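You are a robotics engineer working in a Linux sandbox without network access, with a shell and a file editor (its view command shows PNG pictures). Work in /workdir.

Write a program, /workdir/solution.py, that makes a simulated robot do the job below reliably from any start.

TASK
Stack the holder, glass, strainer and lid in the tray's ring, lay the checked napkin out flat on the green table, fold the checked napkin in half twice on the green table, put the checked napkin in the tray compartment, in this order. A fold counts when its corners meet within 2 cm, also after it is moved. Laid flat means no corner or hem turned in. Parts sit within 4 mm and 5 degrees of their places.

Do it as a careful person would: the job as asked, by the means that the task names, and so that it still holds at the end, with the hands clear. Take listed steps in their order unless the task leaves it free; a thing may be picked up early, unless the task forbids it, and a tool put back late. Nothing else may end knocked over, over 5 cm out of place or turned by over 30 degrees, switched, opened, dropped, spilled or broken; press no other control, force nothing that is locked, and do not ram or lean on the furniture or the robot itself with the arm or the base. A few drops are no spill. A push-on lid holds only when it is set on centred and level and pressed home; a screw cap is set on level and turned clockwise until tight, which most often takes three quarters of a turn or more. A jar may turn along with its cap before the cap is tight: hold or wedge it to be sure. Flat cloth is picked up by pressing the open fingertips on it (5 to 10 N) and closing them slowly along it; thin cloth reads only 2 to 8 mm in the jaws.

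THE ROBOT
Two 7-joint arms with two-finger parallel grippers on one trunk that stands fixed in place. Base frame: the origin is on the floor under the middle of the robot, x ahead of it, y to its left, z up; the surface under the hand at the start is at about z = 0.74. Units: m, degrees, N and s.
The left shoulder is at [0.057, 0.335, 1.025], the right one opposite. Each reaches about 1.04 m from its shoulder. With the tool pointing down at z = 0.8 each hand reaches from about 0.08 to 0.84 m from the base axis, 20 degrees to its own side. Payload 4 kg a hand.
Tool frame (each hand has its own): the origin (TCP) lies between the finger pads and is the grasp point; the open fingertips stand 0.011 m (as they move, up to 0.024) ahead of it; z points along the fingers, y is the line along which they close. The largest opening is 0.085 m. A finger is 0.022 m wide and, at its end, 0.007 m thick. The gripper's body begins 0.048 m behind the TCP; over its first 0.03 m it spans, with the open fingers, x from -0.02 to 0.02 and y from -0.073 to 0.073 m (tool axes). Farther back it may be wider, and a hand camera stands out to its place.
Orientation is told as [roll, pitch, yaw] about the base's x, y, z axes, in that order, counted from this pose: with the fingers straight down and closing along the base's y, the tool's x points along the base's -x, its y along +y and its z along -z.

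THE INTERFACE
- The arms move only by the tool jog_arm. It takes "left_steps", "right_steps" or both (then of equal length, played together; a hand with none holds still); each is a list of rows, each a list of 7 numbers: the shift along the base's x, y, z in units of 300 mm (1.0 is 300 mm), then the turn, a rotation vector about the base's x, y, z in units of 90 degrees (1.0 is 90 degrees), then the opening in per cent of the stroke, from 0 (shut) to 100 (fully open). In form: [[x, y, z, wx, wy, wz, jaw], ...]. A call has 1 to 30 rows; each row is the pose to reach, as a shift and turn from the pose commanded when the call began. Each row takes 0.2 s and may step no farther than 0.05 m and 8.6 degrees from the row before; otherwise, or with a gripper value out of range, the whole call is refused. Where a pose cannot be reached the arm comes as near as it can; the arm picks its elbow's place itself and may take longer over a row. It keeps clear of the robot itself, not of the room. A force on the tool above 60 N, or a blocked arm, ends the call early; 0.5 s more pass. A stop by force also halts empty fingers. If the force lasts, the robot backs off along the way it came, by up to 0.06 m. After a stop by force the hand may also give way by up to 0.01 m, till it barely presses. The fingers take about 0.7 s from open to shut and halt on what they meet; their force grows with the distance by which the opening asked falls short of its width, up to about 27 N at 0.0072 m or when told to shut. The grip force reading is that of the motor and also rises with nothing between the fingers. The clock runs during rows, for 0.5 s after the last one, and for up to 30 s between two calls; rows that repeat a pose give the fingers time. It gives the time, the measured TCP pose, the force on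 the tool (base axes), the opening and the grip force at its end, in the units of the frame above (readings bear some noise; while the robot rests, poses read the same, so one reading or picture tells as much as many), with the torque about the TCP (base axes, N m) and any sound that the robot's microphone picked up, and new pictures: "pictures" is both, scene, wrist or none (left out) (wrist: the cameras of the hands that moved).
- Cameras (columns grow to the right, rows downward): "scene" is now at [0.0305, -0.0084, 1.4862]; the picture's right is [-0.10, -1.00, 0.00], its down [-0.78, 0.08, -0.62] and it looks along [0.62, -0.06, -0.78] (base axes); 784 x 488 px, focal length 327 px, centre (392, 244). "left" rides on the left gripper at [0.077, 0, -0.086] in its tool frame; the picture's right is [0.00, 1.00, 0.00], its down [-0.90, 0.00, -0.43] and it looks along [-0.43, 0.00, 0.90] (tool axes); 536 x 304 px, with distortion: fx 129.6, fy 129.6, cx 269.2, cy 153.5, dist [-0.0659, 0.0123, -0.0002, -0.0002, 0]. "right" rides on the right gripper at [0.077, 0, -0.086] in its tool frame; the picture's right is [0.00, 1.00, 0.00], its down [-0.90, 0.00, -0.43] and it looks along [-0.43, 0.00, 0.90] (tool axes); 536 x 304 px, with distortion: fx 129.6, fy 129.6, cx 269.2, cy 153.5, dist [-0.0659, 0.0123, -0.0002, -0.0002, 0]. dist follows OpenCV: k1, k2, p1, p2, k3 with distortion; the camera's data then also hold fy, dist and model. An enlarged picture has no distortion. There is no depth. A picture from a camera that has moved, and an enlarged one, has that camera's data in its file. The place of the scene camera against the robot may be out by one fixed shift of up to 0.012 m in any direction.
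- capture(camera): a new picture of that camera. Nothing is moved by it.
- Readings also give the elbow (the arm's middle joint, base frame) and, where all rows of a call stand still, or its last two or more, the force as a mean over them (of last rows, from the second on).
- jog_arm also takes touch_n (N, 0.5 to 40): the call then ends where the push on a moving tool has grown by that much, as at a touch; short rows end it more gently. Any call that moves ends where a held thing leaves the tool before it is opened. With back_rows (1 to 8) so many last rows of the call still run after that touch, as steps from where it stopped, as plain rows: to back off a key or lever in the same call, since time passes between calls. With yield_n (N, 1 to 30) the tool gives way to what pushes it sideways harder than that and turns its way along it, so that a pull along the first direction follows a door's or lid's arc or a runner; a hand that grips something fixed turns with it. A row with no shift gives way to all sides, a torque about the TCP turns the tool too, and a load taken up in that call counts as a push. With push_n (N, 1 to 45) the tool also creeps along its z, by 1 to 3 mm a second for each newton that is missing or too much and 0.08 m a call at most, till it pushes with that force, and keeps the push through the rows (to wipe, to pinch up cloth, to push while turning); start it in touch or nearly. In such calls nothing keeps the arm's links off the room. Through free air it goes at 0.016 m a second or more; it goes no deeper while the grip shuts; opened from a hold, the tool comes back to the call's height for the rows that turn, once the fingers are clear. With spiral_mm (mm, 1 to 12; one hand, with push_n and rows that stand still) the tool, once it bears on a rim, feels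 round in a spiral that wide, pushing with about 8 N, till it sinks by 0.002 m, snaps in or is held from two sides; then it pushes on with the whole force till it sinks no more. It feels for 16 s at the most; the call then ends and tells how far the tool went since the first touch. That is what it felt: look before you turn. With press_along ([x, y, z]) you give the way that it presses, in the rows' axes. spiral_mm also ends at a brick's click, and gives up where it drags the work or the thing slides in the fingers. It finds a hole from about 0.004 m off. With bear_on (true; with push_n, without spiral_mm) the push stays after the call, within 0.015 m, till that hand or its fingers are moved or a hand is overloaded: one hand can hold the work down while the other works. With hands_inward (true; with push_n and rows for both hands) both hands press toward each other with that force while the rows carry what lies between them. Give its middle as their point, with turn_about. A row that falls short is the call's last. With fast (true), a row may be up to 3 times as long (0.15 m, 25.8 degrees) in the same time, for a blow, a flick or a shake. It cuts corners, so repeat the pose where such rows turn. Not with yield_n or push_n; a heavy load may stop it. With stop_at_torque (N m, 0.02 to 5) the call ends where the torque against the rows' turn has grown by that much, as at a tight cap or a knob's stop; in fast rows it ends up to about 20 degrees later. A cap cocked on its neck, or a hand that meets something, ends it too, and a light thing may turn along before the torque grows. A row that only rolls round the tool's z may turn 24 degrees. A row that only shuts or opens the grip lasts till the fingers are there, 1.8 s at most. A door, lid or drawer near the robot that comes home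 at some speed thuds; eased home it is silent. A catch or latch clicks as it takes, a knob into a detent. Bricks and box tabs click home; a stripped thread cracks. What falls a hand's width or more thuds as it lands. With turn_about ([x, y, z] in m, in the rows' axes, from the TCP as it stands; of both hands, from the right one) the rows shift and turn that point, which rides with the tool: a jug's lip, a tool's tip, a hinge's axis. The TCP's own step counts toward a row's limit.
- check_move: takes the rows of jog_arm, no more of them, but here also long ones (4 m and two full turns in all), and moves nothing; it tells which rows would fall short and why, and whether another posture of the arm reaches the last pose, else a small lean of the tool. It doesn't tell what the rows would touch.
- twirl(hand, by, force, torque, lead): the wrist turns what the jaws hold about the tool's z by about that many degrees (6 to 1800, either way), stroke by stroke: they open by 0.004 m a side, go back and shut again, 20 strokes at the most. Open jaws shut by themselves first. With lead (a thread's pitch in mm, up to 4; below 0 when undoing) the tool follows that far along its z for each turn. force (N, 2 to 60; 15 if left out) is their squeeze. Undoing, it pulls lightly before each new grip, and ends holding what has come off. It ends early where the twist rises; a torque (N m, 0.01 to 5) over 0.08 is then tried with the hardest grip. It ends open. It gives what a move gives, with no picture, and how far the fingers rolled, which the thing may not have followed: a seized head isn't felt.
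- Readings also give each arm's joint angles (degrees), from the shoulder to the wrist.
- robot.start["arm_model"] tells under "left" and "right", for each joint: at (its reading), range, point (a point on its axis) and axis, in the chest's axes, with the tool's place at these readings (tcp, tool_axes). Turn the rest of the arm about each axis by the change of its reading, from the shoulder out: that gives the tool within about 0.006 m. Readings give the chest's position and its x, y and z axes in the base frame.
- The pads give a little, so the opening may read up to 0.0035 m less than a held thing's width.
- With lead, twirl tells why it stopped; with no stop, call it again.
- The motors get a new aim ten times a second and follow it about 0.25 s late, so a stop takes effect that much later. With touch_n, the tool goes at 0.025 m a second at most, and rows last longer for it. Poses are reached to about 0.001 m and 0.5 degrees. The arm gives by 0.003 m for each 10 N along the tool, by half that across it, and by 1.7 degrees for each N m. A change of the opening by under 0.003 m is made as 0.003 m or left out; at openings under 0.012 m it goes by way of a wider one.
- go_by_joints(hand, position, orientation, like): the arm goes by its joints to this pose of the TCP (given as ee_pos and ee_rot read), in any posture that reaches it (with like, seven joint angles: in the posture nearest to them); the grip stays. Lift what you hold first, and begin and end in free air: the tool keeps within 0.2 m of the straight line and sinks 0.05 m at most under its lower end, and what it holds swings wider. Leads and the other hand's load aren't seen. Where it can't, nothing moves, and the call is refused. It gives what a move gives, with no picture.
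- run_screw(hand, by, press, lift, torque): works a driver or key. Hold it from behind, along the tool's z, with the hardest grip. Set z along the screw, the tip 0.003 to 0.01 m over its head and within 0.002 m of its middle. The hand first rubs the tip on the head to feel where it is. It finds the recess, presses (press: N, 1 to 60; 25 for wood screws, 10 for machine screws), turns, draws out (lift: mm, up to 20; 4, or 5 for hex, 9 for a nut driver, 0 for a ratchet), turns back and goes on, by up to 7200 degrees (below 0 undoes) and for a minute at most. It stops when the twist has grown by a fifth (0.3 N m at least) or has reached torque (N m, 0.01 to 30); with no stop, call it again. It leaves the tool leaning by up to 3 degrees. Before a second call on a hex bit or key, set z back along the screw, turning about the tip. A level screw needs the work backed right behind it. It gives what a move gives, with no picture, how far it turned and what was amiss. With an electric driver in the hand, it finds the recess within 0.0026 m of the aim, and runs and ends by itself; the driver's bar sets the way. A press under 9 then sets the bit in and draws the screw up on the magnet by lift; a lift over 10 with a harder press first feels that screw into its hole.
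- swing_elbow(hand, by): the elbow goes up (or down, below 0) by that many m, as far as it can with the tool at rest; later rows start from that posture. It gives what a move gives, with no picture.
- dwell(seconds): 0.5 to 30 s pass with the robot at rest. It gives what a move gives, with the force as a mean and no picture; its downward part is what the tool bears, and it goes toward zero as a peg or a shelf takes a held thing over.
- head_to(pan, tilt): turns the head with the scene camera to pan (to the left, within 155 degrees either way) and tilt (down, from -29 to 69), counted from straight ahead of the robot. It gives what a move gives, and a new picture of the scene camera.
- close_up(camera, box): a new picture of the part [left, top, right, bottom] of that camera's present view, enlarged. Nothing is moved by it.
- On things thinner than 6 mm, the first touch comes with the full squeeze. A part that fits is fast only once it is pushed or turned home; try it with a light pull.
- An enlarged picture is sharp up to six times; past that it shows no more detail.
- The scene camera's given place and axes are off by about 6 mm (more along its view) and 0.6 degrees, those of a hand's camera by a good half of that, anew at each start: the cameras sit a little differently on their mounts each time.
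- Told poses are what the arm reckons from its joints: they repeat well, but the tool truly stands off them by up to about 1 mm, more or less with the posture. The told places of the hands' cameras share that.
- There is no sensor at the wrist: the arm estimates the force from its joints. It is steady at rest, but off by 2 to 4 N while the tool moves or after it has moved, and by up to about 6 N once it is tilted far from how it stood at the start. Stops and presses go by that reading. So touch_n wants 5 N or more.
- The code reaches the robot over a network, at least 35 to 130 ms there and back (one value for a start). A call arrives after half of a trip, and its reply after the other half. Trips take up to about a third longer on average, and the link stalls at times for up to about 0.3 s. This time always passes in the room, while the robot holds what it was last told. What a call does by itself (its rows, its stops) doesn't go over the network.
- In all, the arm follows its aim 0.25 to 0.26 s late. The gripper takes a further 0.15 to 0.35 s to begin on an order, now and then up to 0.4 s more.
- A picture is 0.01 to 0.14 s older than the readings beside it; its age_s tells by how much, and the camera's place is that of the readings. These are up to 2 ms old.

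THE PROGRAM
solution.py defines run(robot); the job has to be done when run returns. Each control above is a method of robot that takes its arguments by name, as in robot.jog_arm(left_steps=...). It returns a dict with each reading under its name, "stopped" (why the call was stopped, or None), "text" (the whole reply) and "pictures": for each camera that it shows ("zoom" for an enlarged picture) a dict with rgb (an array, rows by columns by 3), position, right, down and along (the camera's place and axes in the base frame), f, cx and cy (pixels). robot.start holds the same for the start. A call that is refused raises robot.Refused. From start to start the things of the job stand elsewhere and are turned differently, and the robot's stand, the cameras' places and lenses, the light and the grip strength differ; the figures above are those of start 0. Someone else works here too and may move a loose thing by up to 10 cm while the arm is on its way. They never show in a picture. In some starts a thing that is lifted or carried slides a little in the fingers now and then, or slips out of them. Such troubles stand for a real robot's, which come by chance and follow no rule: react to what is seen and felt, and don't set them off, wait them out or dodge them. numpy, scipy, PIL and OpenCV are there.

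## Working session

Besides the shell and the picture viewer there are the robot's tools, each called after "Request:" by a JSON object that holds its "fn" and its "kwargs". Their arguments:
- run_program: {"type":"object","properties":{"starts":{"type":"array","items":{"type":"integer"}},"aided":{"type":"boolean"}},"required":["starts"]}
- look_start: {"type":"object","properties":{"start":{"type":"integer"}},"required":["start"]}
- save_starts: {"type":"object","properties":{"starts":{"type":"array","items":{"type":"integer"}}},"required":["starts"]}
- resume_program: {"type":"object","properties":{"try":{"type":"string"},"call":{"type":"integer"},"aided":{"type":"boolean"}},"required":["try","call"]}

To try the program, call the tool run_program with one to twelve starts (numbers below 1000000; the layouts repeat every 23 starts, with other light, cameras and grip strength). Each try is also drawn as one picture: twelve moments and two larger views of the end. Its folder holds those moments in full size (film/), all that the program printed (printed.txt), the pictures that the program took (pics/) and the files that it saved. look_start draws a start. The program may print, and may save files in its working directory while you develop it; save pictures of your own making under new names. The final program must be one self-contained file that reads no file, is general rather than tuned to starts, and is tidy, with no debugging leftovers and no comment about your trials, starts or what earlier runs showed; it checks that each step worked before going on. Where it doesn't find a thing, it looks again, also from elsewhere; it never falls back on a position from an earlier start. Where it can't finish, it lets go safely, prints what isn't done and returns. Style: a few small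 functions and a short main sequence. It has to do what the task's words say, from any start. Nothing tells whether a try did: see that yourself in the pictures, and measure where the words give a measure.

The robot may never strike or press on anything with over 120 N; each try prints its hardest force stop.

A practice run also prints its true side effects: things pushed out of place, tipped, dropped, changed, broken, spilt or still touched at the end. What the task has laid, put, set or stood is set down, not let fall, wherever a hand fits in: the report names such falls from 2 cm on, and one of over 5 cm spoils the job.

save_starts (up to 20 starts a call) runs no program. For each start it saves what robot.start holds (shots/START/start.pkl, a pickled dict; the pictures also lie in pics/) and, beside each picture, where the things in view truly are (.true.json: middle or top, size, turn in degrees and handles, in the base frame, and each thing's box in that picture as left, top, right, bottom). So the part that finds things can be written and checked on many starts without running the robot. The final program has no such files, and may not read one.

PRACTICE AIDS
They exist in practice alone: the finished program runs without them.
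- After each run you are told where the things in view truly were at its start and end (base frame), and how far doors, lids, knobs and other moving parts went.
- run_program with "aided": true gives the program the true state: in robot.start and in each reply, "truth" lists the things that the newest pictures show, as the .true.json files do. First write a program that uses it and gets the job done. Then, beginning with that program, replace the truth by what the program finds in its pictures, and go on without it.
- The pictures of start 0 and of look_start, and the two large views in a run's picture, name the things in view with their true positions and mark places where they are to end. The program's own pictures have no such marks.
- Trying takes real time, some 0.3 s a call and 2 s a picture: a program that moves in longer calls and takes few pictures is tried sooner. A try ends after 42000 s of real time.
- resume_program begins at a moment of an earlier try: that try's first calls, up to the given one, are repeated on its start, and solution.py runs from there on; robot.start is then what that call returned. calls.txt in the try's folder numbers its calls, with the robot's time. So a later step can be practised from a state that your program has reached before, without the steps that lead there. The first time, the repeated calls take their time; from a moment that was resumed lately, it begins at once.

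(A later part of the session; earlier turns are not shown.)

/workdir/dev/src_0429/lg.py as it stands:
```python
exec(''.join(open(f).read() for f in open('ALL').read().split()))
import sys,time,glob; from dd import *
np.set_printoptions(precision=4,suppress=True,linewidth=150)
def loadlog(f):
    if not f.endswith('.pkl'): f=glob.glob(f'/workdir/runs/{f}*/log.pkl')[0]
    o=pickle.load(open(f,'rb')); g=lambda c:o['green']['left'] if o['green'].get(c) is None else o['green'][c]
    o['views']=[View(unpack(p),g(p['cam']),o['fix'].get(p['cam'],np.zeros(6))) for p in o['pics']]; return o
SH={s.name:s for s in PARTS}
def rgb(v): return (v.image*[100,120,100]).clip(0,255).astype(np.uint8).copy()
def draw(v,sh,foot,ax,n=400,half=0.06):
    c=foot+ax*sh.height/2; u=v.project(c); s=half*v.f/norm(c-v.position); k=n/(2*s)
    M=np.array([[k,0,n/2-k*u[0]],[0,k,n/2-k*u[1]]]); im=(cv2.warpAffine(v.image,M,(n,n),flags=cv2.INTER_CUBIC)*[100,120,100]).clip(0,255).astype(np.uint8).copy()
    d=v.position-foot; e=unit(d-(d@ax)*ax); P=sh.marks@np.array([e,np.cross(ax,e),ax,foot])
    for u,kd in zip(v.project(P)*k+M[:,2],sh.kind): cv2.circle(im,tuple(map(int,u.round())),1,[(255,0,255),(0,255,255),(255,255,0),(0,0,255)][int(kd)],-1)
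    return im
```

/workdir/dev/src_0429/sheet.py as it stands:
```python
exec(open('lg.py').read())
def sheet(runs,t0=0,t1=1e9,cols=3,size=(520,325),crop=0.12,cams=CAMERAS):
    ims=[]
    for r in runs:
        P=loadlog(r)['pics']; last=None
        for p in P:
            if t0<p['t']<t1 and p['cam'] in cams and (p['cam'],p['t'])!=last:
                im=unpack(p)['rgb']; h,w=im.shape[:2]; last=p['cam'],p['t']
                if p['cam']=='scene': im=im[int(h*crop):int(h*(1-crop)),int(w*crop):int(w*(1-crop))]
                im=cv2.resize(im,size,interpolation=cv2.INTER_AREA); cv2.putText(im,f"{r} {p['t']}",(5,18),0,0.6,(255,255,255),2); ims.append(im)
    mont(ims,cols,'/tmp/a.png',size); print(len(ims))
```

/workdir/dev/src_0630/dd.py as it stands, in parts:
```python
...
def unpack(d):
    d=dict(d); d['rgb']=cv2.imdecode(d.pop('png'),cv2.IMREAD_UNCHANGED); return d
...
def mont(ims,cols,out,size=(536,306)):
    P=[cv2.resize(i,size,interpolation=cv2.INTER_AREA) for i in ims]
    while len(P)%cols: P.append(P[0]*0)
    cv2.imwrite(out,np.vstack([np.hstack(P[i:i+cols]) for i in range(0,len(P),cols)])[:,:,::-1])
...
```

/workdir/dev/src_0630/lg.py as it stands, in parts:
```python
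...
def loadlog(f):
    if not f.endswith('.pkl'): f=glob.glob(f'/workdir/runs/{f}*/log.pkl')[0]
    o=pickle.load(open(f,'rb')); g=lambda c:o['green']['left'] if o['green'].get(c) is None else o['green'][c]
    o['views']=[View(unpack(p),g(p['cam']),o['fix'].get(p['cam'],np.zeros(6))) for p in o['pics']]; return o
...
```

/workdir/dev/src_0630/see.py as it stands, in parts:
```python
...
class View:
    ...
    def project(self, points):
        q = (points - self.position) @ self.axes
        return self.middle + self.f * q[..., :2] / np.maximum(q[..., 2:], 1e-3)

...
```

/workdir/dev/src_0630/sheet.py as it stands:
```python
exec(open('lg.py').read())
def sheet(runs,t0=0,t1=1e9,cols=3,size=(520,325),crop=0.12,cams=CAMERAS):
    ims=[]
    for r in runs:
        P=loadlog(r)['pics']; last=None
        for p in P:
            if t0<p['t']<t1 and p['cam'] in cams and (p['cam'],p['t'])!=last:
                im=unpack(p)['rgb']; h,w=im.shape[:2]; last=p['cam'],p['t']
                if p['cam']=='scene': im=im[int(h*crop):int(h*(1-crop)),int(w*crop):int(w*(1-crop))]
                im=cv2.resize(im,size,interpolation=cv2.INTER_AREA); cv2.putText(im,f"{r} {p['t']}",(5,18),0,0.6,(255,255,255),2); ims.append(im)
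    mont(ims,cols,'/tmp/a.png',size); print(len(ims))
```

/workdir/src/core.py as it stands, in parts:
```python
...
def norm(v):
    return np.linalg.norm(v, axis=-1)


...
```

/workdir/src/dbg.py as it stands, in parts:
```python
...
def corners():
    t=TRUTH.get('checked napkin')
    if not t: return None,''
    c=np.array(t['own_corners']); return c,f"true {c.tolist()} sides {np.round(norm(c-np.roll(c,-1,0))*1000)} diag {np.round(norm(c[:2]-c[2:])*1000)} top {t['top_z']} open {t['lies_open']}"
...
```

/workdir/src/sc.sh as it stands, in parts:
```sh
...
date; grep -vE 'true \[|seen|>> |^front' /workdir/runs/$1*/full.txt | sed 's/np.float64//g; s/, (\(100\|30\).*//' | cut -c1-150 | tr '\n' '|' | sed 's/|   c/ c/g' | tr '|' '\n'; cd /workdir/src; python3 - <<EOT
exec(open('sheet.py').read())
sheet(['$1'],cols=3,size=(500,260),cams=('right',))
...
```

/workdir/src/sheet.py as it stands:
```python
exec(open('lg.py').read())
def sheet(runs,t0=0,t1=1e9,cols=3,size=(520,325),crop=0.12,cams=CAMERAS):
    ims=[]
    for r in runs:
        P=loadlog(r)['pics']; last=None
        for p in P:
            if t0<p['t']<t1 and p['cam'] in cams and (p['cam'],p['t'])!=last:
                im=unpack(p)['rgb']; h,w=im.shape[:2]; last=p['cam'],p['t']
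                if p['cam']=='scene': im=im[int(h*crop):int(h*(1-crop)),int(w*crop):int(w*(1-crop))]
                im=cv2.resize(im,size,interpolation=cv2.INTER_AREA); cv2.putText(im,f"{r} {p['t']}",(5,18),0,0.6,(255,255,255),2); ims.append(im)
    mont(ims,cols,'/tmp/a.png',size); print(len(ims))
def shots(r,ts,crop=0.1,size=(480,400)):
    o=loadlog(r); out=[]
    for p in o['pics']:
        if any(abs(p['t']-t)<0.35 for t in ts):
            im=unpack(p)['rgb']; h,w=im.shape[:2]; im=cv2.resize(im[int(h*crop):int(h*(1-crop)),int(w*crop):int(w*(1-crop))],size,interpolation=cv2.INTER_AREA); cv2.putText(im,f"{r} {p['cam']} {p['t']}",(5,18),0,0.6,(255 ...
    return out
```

```bash
cd /workdir/src; python3 - <<'EOF'
exec(open('sheet.py').read())
import re
ims=[]
def crop(o,k,r,half=0.125):
    p=o['pics'][k]; v=o['views'][k]
    c=np.array(p['truth']['checked napkin']['centre']); u=v.project(c); s=half*v.f/norm(c-v.position)
    im=unpack(p)['rgb']; M=np.array([[200/s,0,200-200/s*u[0]],[0,200/s,170-200/s*u[1]]]); im=cv2.warpAffine(im,M,(400,340),flags=cv2.INTER_CUBIC)
    cv2.putText(im,f"{r[9:]} {p['t']}",(5,18),0,0.6,(255,255,255),2); return im
for r in ('088_start209','088_start215','088_start222'):
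    o=loadlog(r); txt=open(f'/workdir/runs/{r}/full.txt').read()
    ts=[float(re.search(r'([\d.]+) == fold_once',txt).group(1)),float(re.findall(r'([\d.]+) pinched true',txt)[1]),float(re.findall(r'([\d.]+) hang true',txt)[1])]
    ts.append([float(t) for t in re.findall(r'([\d.]+) look true',txt) if float(t)>ts[-1]][0])
    for t,h in zip(ts,(0.17,0.17,0.15,0.125)):
        k=[i for i,p in enumerate(o['pics']) if abs(p['t']-t)<0.3 and p['cam']=='scene'][-1]; ims.append(crop(o,k,r,h))
mont(ims,4,'/tmp/a.png',(400,340))
EOF
```

```text
(no output)
```

```bash
cd /workdir/src; ls -la; cat ALL; wc -l *.py; cat fold.py
```

```text
total 296
drwxr-xr-x 3 agent agent  4096 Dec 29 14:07 .
drwxr-xr-x 8 agent agent  4096 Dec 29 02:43 ..
-rw-r--r-- 1 agent agent    59 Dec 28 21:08 ALL
-rw-r--r-- 1 agent agent  9443 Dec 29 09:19 core.py
-rw-r--r-- 1 agent agent  9256 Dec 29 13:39 dbg.py
-rw-r--r-- 1 agent agent   941 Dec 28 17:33 dd.py
-rw-r--r-- 1 agent agent   797 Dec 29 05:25 ev.py
-rw-r--r-- 1 agent agent  4772 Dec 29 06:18 ev2.py
-rw-r--r-- 1 agent agent 15916 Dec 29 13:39 fold.py
-rw-r--r-- 1 agent agent  1650 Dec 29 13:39 lay.py
-rw-r--r-- 1 agent agent  1263 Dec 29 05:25 lg.py
-rw-r--r-- 1 agent agent  1413 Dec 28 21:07 main.py
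-rwxr-xr-x 1 agent agent   125 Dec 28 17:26 mk.sh
-rw-r--r-- 1 agent agent  3605 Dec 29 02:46 mock.py
-rw-r--r-- 1 agent agent   793 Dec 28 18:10 n7.py
-rw-r--r-- 1 agent agent   838 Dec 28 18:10 n8.py
-rw-r--r-- 1 agent agent  6573 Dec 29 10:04 napkin.py
drwxr-xr-x 2 agent agent  4096 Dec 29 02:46 old
-rw-r--r-- 1 agent agent 15248 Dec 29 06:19 parts.py
-rwxr-xr-x 1 agent agent   182 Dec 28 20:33 pp.sh
-rwxr-xr-x 1 agent agent   450 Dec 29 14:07 rs.sh
-rwxr-xr-x 1 agent agent   307 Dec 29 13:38 sc.sh
-rw-r--r-- 1 agent agent 14003 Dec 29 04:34 see.py
-rw-r--r-- 1 agent agent  1048 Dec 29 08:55 sheet.py
-rw-r--r-- 1 agent agent 19567 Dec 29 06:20 stack.py
-rw-r--r-- 1 agent agent   827 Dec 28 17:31 t0.py
-rw-r--r-- 1 agent agent   860 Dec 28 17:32 t1.py
-rw-r--r-- 1 agent agent   836 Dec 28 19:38 t10.py
-rw-r--r-- 1 agent agent   562 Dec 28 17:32 t2.py
-rw-r--r-- 1 agent agent  2348 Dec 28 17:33 t3.py
-rw-r--r-- 1 agent agent  1452 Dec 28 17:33 t4.py
-rw-r--r-- 1 agent agent  1422 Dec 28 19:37 t5.py
-rw-r--r-- 1 agent agent   721 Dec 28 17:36 t6.py
-rw-r--r-- 1 agent agent   361 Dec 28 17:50 t7.py
-rw-r--r-- 1 agent agent  2255 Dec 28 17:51 t8.py
-rw-r--r-- 1 agent agent   887 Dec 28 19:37 t9.py
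-rw-r--r-- 1 agent agent  1423 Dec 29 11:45 tb.py
-rw-r--r-- 1 agent agent   974 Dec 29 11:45 tb1.py
-rw-r--r-- 1 agent agent  2304 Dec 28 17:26 x1.py
-rw-r--r-- 1 agent agent   333 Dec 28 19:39 x2.py
-rw-r--r-- 1 agent agent   377 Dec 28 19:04 x3.py
-rw-r--r-- 1 agent agent   272 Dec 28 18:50 x4.py
-rw-r--r-- 1 agent agent  1002 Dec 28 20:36 x5.py
-rw-r--r-- 1 agent agent  1606 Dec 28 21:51 x6.py
-rw-r--r-- 1 agent agent   716 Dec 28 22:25 x7.py
-rw-r--r-- 1 agent agent  1254 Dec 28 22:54 x8.py
-rw-r--r-- 1 agent agent    72 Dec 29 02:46 x9.py
-rw-r--r-- 1 agent agent   219 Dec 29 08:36 xc.py
-rw-r--r-- 1 agent agent  1175 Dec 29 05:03 xd.py
-rw-r--r-- 1 agent agent   778 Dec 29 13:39 xe.py
-rw-r--r-- 1 agent agent  1723 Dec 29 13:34 xs.py
-rw-r--r-- 1 agent agent 13817 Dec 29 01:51 xv.py
core.py see.py parts.py stack.py napkin.py fold.py main.py
   236 core.py
   140 dbg.py
    16 dd.py
    11 ev.py
    68 ev2.py
   296 fold.py
    20 lay.py
    17 lg.py
    36 main.py
    43 mock.py
    13 n7.py
    12 n8.py
   131 napkin.py
   244 parts.py
   297 see.py
    17 sheet.py
   371 stack.py
    17 t0.py
    15 t1.py
    10 t10.py
    10 t2.py
    33 t3.py
    19 t4.py
    20 t5.py
    12 t6.py
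     7 t7.py
    33 t8.py
    13 t9.py
    21 tb.py
    11 tb1.py
    37 x1.py
     9 x2.py
     8 x3.py
     7 x4.py
    12 x5.py
    20 x6.py
    12 x7.py
    15 x8.py
     2 x9.py
     3 xc.py
    17 xd.py
    15 xe.py
    25 xs.py
   153 xv.py
  2524 total


# ---------------------------------------------------------------- handling the napkin

HOVER = 0.92
NEAR, FAR = (0, 1), (3, 2)
SPLAY = (14, -12)
TRAIL = 0.12
HANG = 0.175
# How hanging cloth is laid down: distance still to go, height, and share of the hands' roll.
LANDING = np.array([(0.22, HANG, 0), (0.185, 0.14, 0.3), (0.11, 0.08, 0.75), (0.04, 0.038, 1), (0, 0.023, 1)])


def parked(tray):
    """Where the hands wait, out of the scene camera's way to the right of the tray."""
    return {"left": (np.array([tray[0] - 0.1, max(0.1, tray[1]), 0.96]), tool(-255)),
            "right": (np.array([tray[0] - 0.085, min(-0.45, tray[1] - 0.54), 0.96]), tool(-255))}


def touching(point, axes, jaw, height):
    """The pose that has the fingertips' lowest edge at this height over point."""
    edge = fingertips(jaw / 100 * STROKE) * axes[:, 2] - 0.011 * np.clip(axes[2, 0] / 0.04, -1, 1) * axes[:, 0]
    edge -= 0.007 * np.clip(axes[2, 1] / 0.1, -1, 1) * axes[:, 1]
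    return level(point) + UP * height - edge, axes, jaw


def abreast(points, pitches):
    """Holds (point, axes) for two hands that stand side by side and close across the line between them."""
    way = points[1] - points[0]
    return {h: (p, within_reach(h, p + 0.045 * UP, tool(heading(way) - 180, pitch), -leftward(way)))
            for h, p, pitch in zip(HANDS, points, pitches)}


def towing(start, ahead, end):
    """Points on a smooth way from start to end, each with the heading of a napkin that trails behind it."""
    t = np.linspace(0, 1, 200)[:, None]
    lead = min(0.1, (end[1] - start[1]) / 3)
    out, bend = start + lead * ahead, np.array([end[0] - lead / 2, start[1] + lead, 0])
    points = level((1 - t) ** 3 * start + 3 * t * (1 - t) ** 2 * out + 3 * t ** 2 * (1 - t) * bend + t ** 3 * end)
    way = [(points[0], heading(ahead))]
    for before, point in zip(points, points[1:]):
        ahead = unit(point - before + TRAIL * ahead)
        if norm(point - way[-1][0]) > 0.016:
            way.append((point, heading(ahead)))
    return way + [(points[-1], heading(ahead))]


class Folder:
    """Spreads, folds and puts away the napkin with both hands."""

    def __init__(self, arms, eyes, tray):
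        self.arms, self.eyes, self.tray = arms, eyes, tray
        self.park = parked(tray)
        self.stand_back()
        self.front = table_front(eyes.look("scene"), tray)
        self.left = min(on_tray(tray, TRAY_SIZE * [i, j, 0] / 2)[1] for i in (-1, 1) for j in (-1, 1))
        self.middle = np.array([self.front + 0.21, self.left - 0.21, CLOTH])
        self.napkin = self.marks = self.pitches = None

    def tips(self, hand):
        position, axes = self.arms.pose(hand)
        return position + TIP * axes[:, 2]

    def stand_back(self):
        """Takes both hands up and out of the scene camera's way."""
        arms = self.arms
        arms.go({h: [aloft(h, self.tips(h), arms.pose(h)[1], HOVER)] for h in HANDS if self.tips(h)[2] < HOVER - 0.01})
        if not all(arms.arrived(h, *self.park[h]) for h in HANDS):
            arms.travel(self.park)

    def look(self):
        """Finds the napkin; if need be in a wider view, and with the hands farther aside."""
        for aside in (0, 0.14):
            self.park = {h: (p + [0, side * aside, 0], axes) for side, (h, (p, axes)) in zip((1, -1), self.park.items())}
            self.stand_back()
            for half in (0.22, 0.34, 0.5):
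                self.napkin = spot_napkin(self.eyes.look("scene", self.middle, half), self.middle[2])
                if self.napkin:
                    return self.napkin
        raise Trouble("the napkin is not to be seen")

    def hover(self, holds, jaw, height):
        """Brings the fingertips to this height over the holds."""
        if max(norm(level(self.tips(h) - point)) for h, (point, _) in holds.items()) > 0.08:
            self.arms.travel({h: aloft(h, *hold, HOVER) for h, hold in holds.items()}, jaw=jaw)
            self.arms.raise_elbows()
        self.arms.go({h: [touching(*hold, jaw, height)] for h, hold in holds.items()})

    def press_on(self, holds, jaw, force):
        """Sets the fingertips on the cloth; gives the options that keep them pressed there, or None if it was moved."""
        self.hover(holds, jaw, 0.785)
        if not self.napkin.still_in(self.eyes.look("scene", self.napkin.centre, 0.22)):
            return None
        offset = max(0.0, *(self.arms.state[h + "_force"][2] for h in holds))
        self.arms.go({h: [touching(*hold, jaw, TABLE + 0.004)] for h, hold in holds.items()}, step=0.021)
        return dict(push_n=force + offset, press_along=[0, 0, -1])

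    def drag(self, pair, depth, goal):
        """Presses shut fingertips on the cloth this deep inside two corners and slides them to goal(corners, k)."""
        for _ in range(3):
            corners = self.look().corners
            starts, ends = [inset(corners, k, depth) for k in pair], [goal(corners, k) for k in pair]
            yaw = np.clip(heading(starts[1] - starts[0]), -115, -65) - 180
            close = min(norm(starts[1] - starts[0]), norm(ends[1] - ends[0])) < 0.22
            holds = {}
            for h, a, b, pitch in zip(HANDS, starts, ends, (18, -12) if close else (6, -6)):
                farthest = max(a, b, key=lambda p: norm(p - SHOULDER[h]))
                holds[h] = a, within_reach(h, farthest + 0.04 * UP, tool(yaw, pitch))
            pressing = self.press_on(holds, 0, 6)
            if pressing:
                self.arms.go({h: [()] * 3 for h in HANDS}, **pressing)
                self.arms.go({h: [(self.arms.pose(h)[0] + level(b - a),)] for h, a, b in zip(HANDS, starts, ends)},
                             step=0.015, **pressing)
                return

    def lay_flat(self):
        """Pulls the corners out into a square beside the tray. A push inward first rolls out what is tucked under."""
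        deep, wide = SIDE + 0.015, SIDE + 0.004
        square = np.array([[0, 0, 0], [0, -wide, 0], [deep, -wide, 0], [deep, 0, 0]]) + [self.front + 0.025, self.left - 0.038, CLOTH]
        self.drag(NEAR, 0.02, lambda corners, k: inset(square, k, 0.02))
        for pair in (FAR, NEAR, FAR, NEAR, FAR):
            self.drag(pair, 0.045, lambda corners, k: inset(corners, k, 0.07))
            self.drag(pair, 0.02, lambda corners, k: inset(square, k, 0.02))
            if self.look().flat():
                self.marks = self.napkin.middle_mark(1), self.napkin.middle_mark(0)
                return
        raise Trouble("the napkin does not lie flat")

    def gather(self, holds, pressing, stages, toward=np.zeros(3)):
        """Shuts the pressing fingers in stages; tells whether all hold some cloth. The hands can follow one finger."""
        arms = self.arms
        for stage in stages:
            paths = {h: [] for h in holds}
            for h, (_, axes) in holds.items():
                tip = arms.pose(h)[0] + axes[:, 2] * fingertips(arms.jaw[h] / 100 * STROKE)
                for k, narrower in enumerate(stage):
                    # A row without a shift would wait for the fingers.
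                    nudge = 0.001 * level(axes[:, 0]) * (k % 2 == 0)
                    follow = toward * (arms.jaw[h] - narrower) / 200 * STROKE
                    paths[h].append((tip + nudge + follow - axes[:, 2] * fingertips(narrower / 100 * STROKE), axes, narrower))
            with suppress(Slipped):
                arms.go(paths, **pressing)
        with suppress(Slipped):
            arms.go({h: [(arms.pose(h)[0] + 0.003 * UP,), (None, None, 0)] for h in holds})
        if min(arms.width(h) for h in holds) > 0.0008:
            return True
        self.let_go(np.zeros(3), holds)
        return False

    def pinch(self, holds, jaw, firm):
        """Gathers a ridge of cloth in each hand. Fingers that have halted with less than the firm force shut anew."""
        pressing = self.press_on(holds, jaw, 8)
        if not (pressing and self.gather(holds, pressing, ((jaw, *range(jaw, 25, -8), 26), (18, 18)))):
            return False
        for _ in range(3):
            with suppress(Slipped):
                self.arms.go({h: [(None, None, 4), (None, None, 0)] for h in holds if self.arms.state[h + "_gripper_force"] < firm})
        return True

    def swing(self, stations, pull=0.0):
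        """Carries the held edge through stations of (middle, height, heading, left roll, right roll)."""
        half = (norm(level(self.tips("right") - self.tips("left"))) + pull) / 2
        paths = {h: [] for h in HANDS}
        for middle, height, way, *rolls in stations:
            for h, side, pitch, roll in zip(HANDS, (-1, 1), self.pitches, rolls):
                axes = turn(towards(way), roll) @ tool(way - 180, pitch)
                paths[h].append(aloft(h, middle + side * half * towards(way), axes, TABLE + height))
        if not self.arms.follow(paths, 0.035):
            raise Trouble("the hands cannot carry the napkin all the way")

    def held_edge(self):
        left, right = self.tips("left"), self.tips("right")
        return (left + right) / 2, heading(right - left)

    def let_go(self, ahead, hands=HANDS):
        """Opens the fingers, keeping the one over the cloth where it is, and draws them off."""
        paths = {}
        for hand in hands:
            position, axes = self.arms.pose(hand)
            paths[hand] = [(position + ahead * jaw / 200 * STROKE + 0.001 * k * UP, None, jaw) for k, jaw in enumerate((15, 30, 30, 30), 1)]
            paths[hand].append(aloft(hand, self.tips(hand) + 0.04 * ahead, axes, self.tips(hand)[2] + 0.035))
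        self.arms.go(paths)

    def sight(self, ends, mark, jaw):
        """Measures both ends of a fold line with the hands' cameras; None if the cloth does not end there."""
        way = unit(ends[1] - ends[0])
        self.hover(abreast([end - 0.035 * way for end in ends], SPLAY), jaw, 0.81)
        found = []
        for hand, end, inward in zip(HANDS, ends, (way, -way)):
            view = self.eyes.look(hand, end + 0.015 * inward, 0.05)
            found.append(cloth_edge(view, end + leftward(way) * way_to_mark(view, end, leftward(way), inward, mark), inward))
        return None if any(end is None for end in found) else found

    def take_across(self, ends, mark, insets, pitches, jaw, firm):
        """Pinches both ends of a fold line and lifts them until the two halves hang; tells whether that worked."""
        ends = self.sight(ends, mark, jaw)
        if ends is None:
            return False
        way = unit(ends[1] - ends[0])
        if not self.pinch(abreast((ends[0] + insets[0] * way, ends[1] - insets[1] * way), pitches), jaw, firm):
            return False
        self.pitches = pitches
        middle, way = self.held_edge()
        self.swing([(middle, height, way, 0, 0) for height in (0.03, HANG)], pull=0.003)
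        return True

    def lay_down(self, end, way, ahead, first, last):
        """Trails the hanging cloth onto the table while the hands roll over, so that it leaves the fingers nearly straight."""
        self.swing([(end - back * ahead, height, way, *np.add(first, share * np.subtract(last, first)))
                    for back, height, share in LANDING])
        self.let_go(ahead)

    def check_size(self, share, what):
        if abs(self.look().share / share - 1) > 0.12:
            raise Trouble(f"{what} has not come out even")

    def fold_once(self):
        """Lifts the middle line and lays the hanging halves down with the crease towards the tray.

        The half that comes to lie below is left a little longer, so that the next pinch takes both layers.
        """
        for _ in range(3):
            mark = self.marks[0] - 0.0005 / CHECK
            left, right = self.napkin.halfway(3, -mark), self.napkin.halfway(1, mark)
            if self.take_across(self.napkin.span(left, unit(right - left)), mark, (0.006, 0.022), (14, 14), 42, 15):
                break
            self.lay_flat()
        else:
            raise Trouble("the fingers do not get hold of the napkin")
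        middle, way = self.held_edge()
        end = np.array([self.front + 0.02 + SIDE / 2, min(self.left - 0.13, -0.19), TABLE])
        self.swing([((middle + end - LANDING[0, 0] * towards(90)) / 2, HANG, way / 2, -25, -5)])
        self.lay_down(end, 0, towards(90), (-45, -10), (-52, -43))
        self.check_size(1 / 2, "the first fold")

    def fold_again(self):
        """Lifts the middle of the folded strip and lays its halves down with the crease towards the robot."""
        for _ in range(3):
            napkin, mark = self.napkin, self.marks[1]
            ends = napkin.span(napkin.halfway(1, mark), -leftward(unit(napkin.corners[3] - napkin.corners[0])))
            if self.take_across(ends, mark, (0.004, 0.0035), SPLAY, 50, 0):
                break
            self.look()
        else:
            raise Trouble("the fingers do not get hold of the napkin")
        self.lay_down(np.array([0.56, self.held_edge()[0][1], TABLE]), -90, towards(180), (25, 25), (43, 43))
        self.check_size(1 / 4, "the second fold")

    def scoop(self, ahead):
        """Takes the middle of the crease that faces about this way with the left hand; gives the way it truly faces.

        One finger presses behind the crease and draws back, which raises the crease for the other finger to pass under.
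        """
        for _ in range(3):
            corners = self.napkin.corners
            ahead = max(-leftward(unit(np.roll(corners, -1, 0) - corners)), key=lambda outward: outward @ ahead)
            edge, axes = self.napkin.span(self.napkin.centre, ahead)[1], tool(heading(ahead) + 90)
            axes = within_reach("left", edge + 0.04 * UP, axes, ahead)
            self.hover({"left": (edge, axes)}, 50, 0.81)
            edge = cloth_edge(self.eyes.look("left", edge, 0.05), edge, -ahead)
            holds = edge is not None and {"left": (edge - 0.0055 * ahead, axes)}
            pressing = holds and self.press_on(holds, 34, 8)
            if pressing:
                self.arms.go({"left": [(), (), (self.arms.pose("left")[0] - 0.012 * ahead,)]}, step=0.003, **pressing)
                if self.gather(holds, pressing, ((26, 26), (18, 18), (10, 10)), -ahead):
                    return ahead
            self.look()
        raise Trouble("the fingers do not get hold of the folded napkin")

    def tow(self, ahead):
        """Draws the napkin over the table and the tray's rim. It stays low, as its halves would shift if it hung."""
        end = on_tray(self.tray, COMPARTMENT + [-0.018, 0.068, 0])
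        places = [self.left - 0.12, self.left - 0.07, self.left - 0.03, self.left + 0.05, end[1] - 0.04, end[1]]
        path = []
        for k, (point, way) in enumerate(towing(self.tips("left"), ahead, end)):
            axes = turn(towards(way + 90), np.interp(k, [0, 2, 9], [0, 10, 20])) @ tool(way + 90)
            path.append(aloft("left", point, axes, TABLE + np.interp(point[1], places, [0.012, 0.04, 0.06, 0.06, 0.035, 0.018])))
        if not self.arms.follow({"left": path}, 0.03):
            raise Trouble("the hand cannot draw the napkin all the way")
        self.let_go(towards(90), ["left"])

    def put_away(self):
        ahead = towards(180)
        for _ in range(3):
            try:
                self.tow(self.scoop(ahead))
                break
            except Slipped:
                ahead = towards(yaw_of(self.arms.pose("left")[1]) - 90)
                self.let_go(ahead, ["left"])
                self.look()
        self.middle = on_tray(self.tray, COMPARTMENT + 0.012 * UP)
        self.park["left"] = self.middle + [-0.05, 0.3, 0.22], tool(-255)
        corners = (self.look().corners - self.middle) @ turn(UP, self.tray[2])
        if (np.abs(corners) > COMPARTMENT_SIZE / 2).any() or abs(4 * self.napkin.share - 1) > 0.2:
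            raise Trouble("the napkin does not lie folded in the compartment")
```

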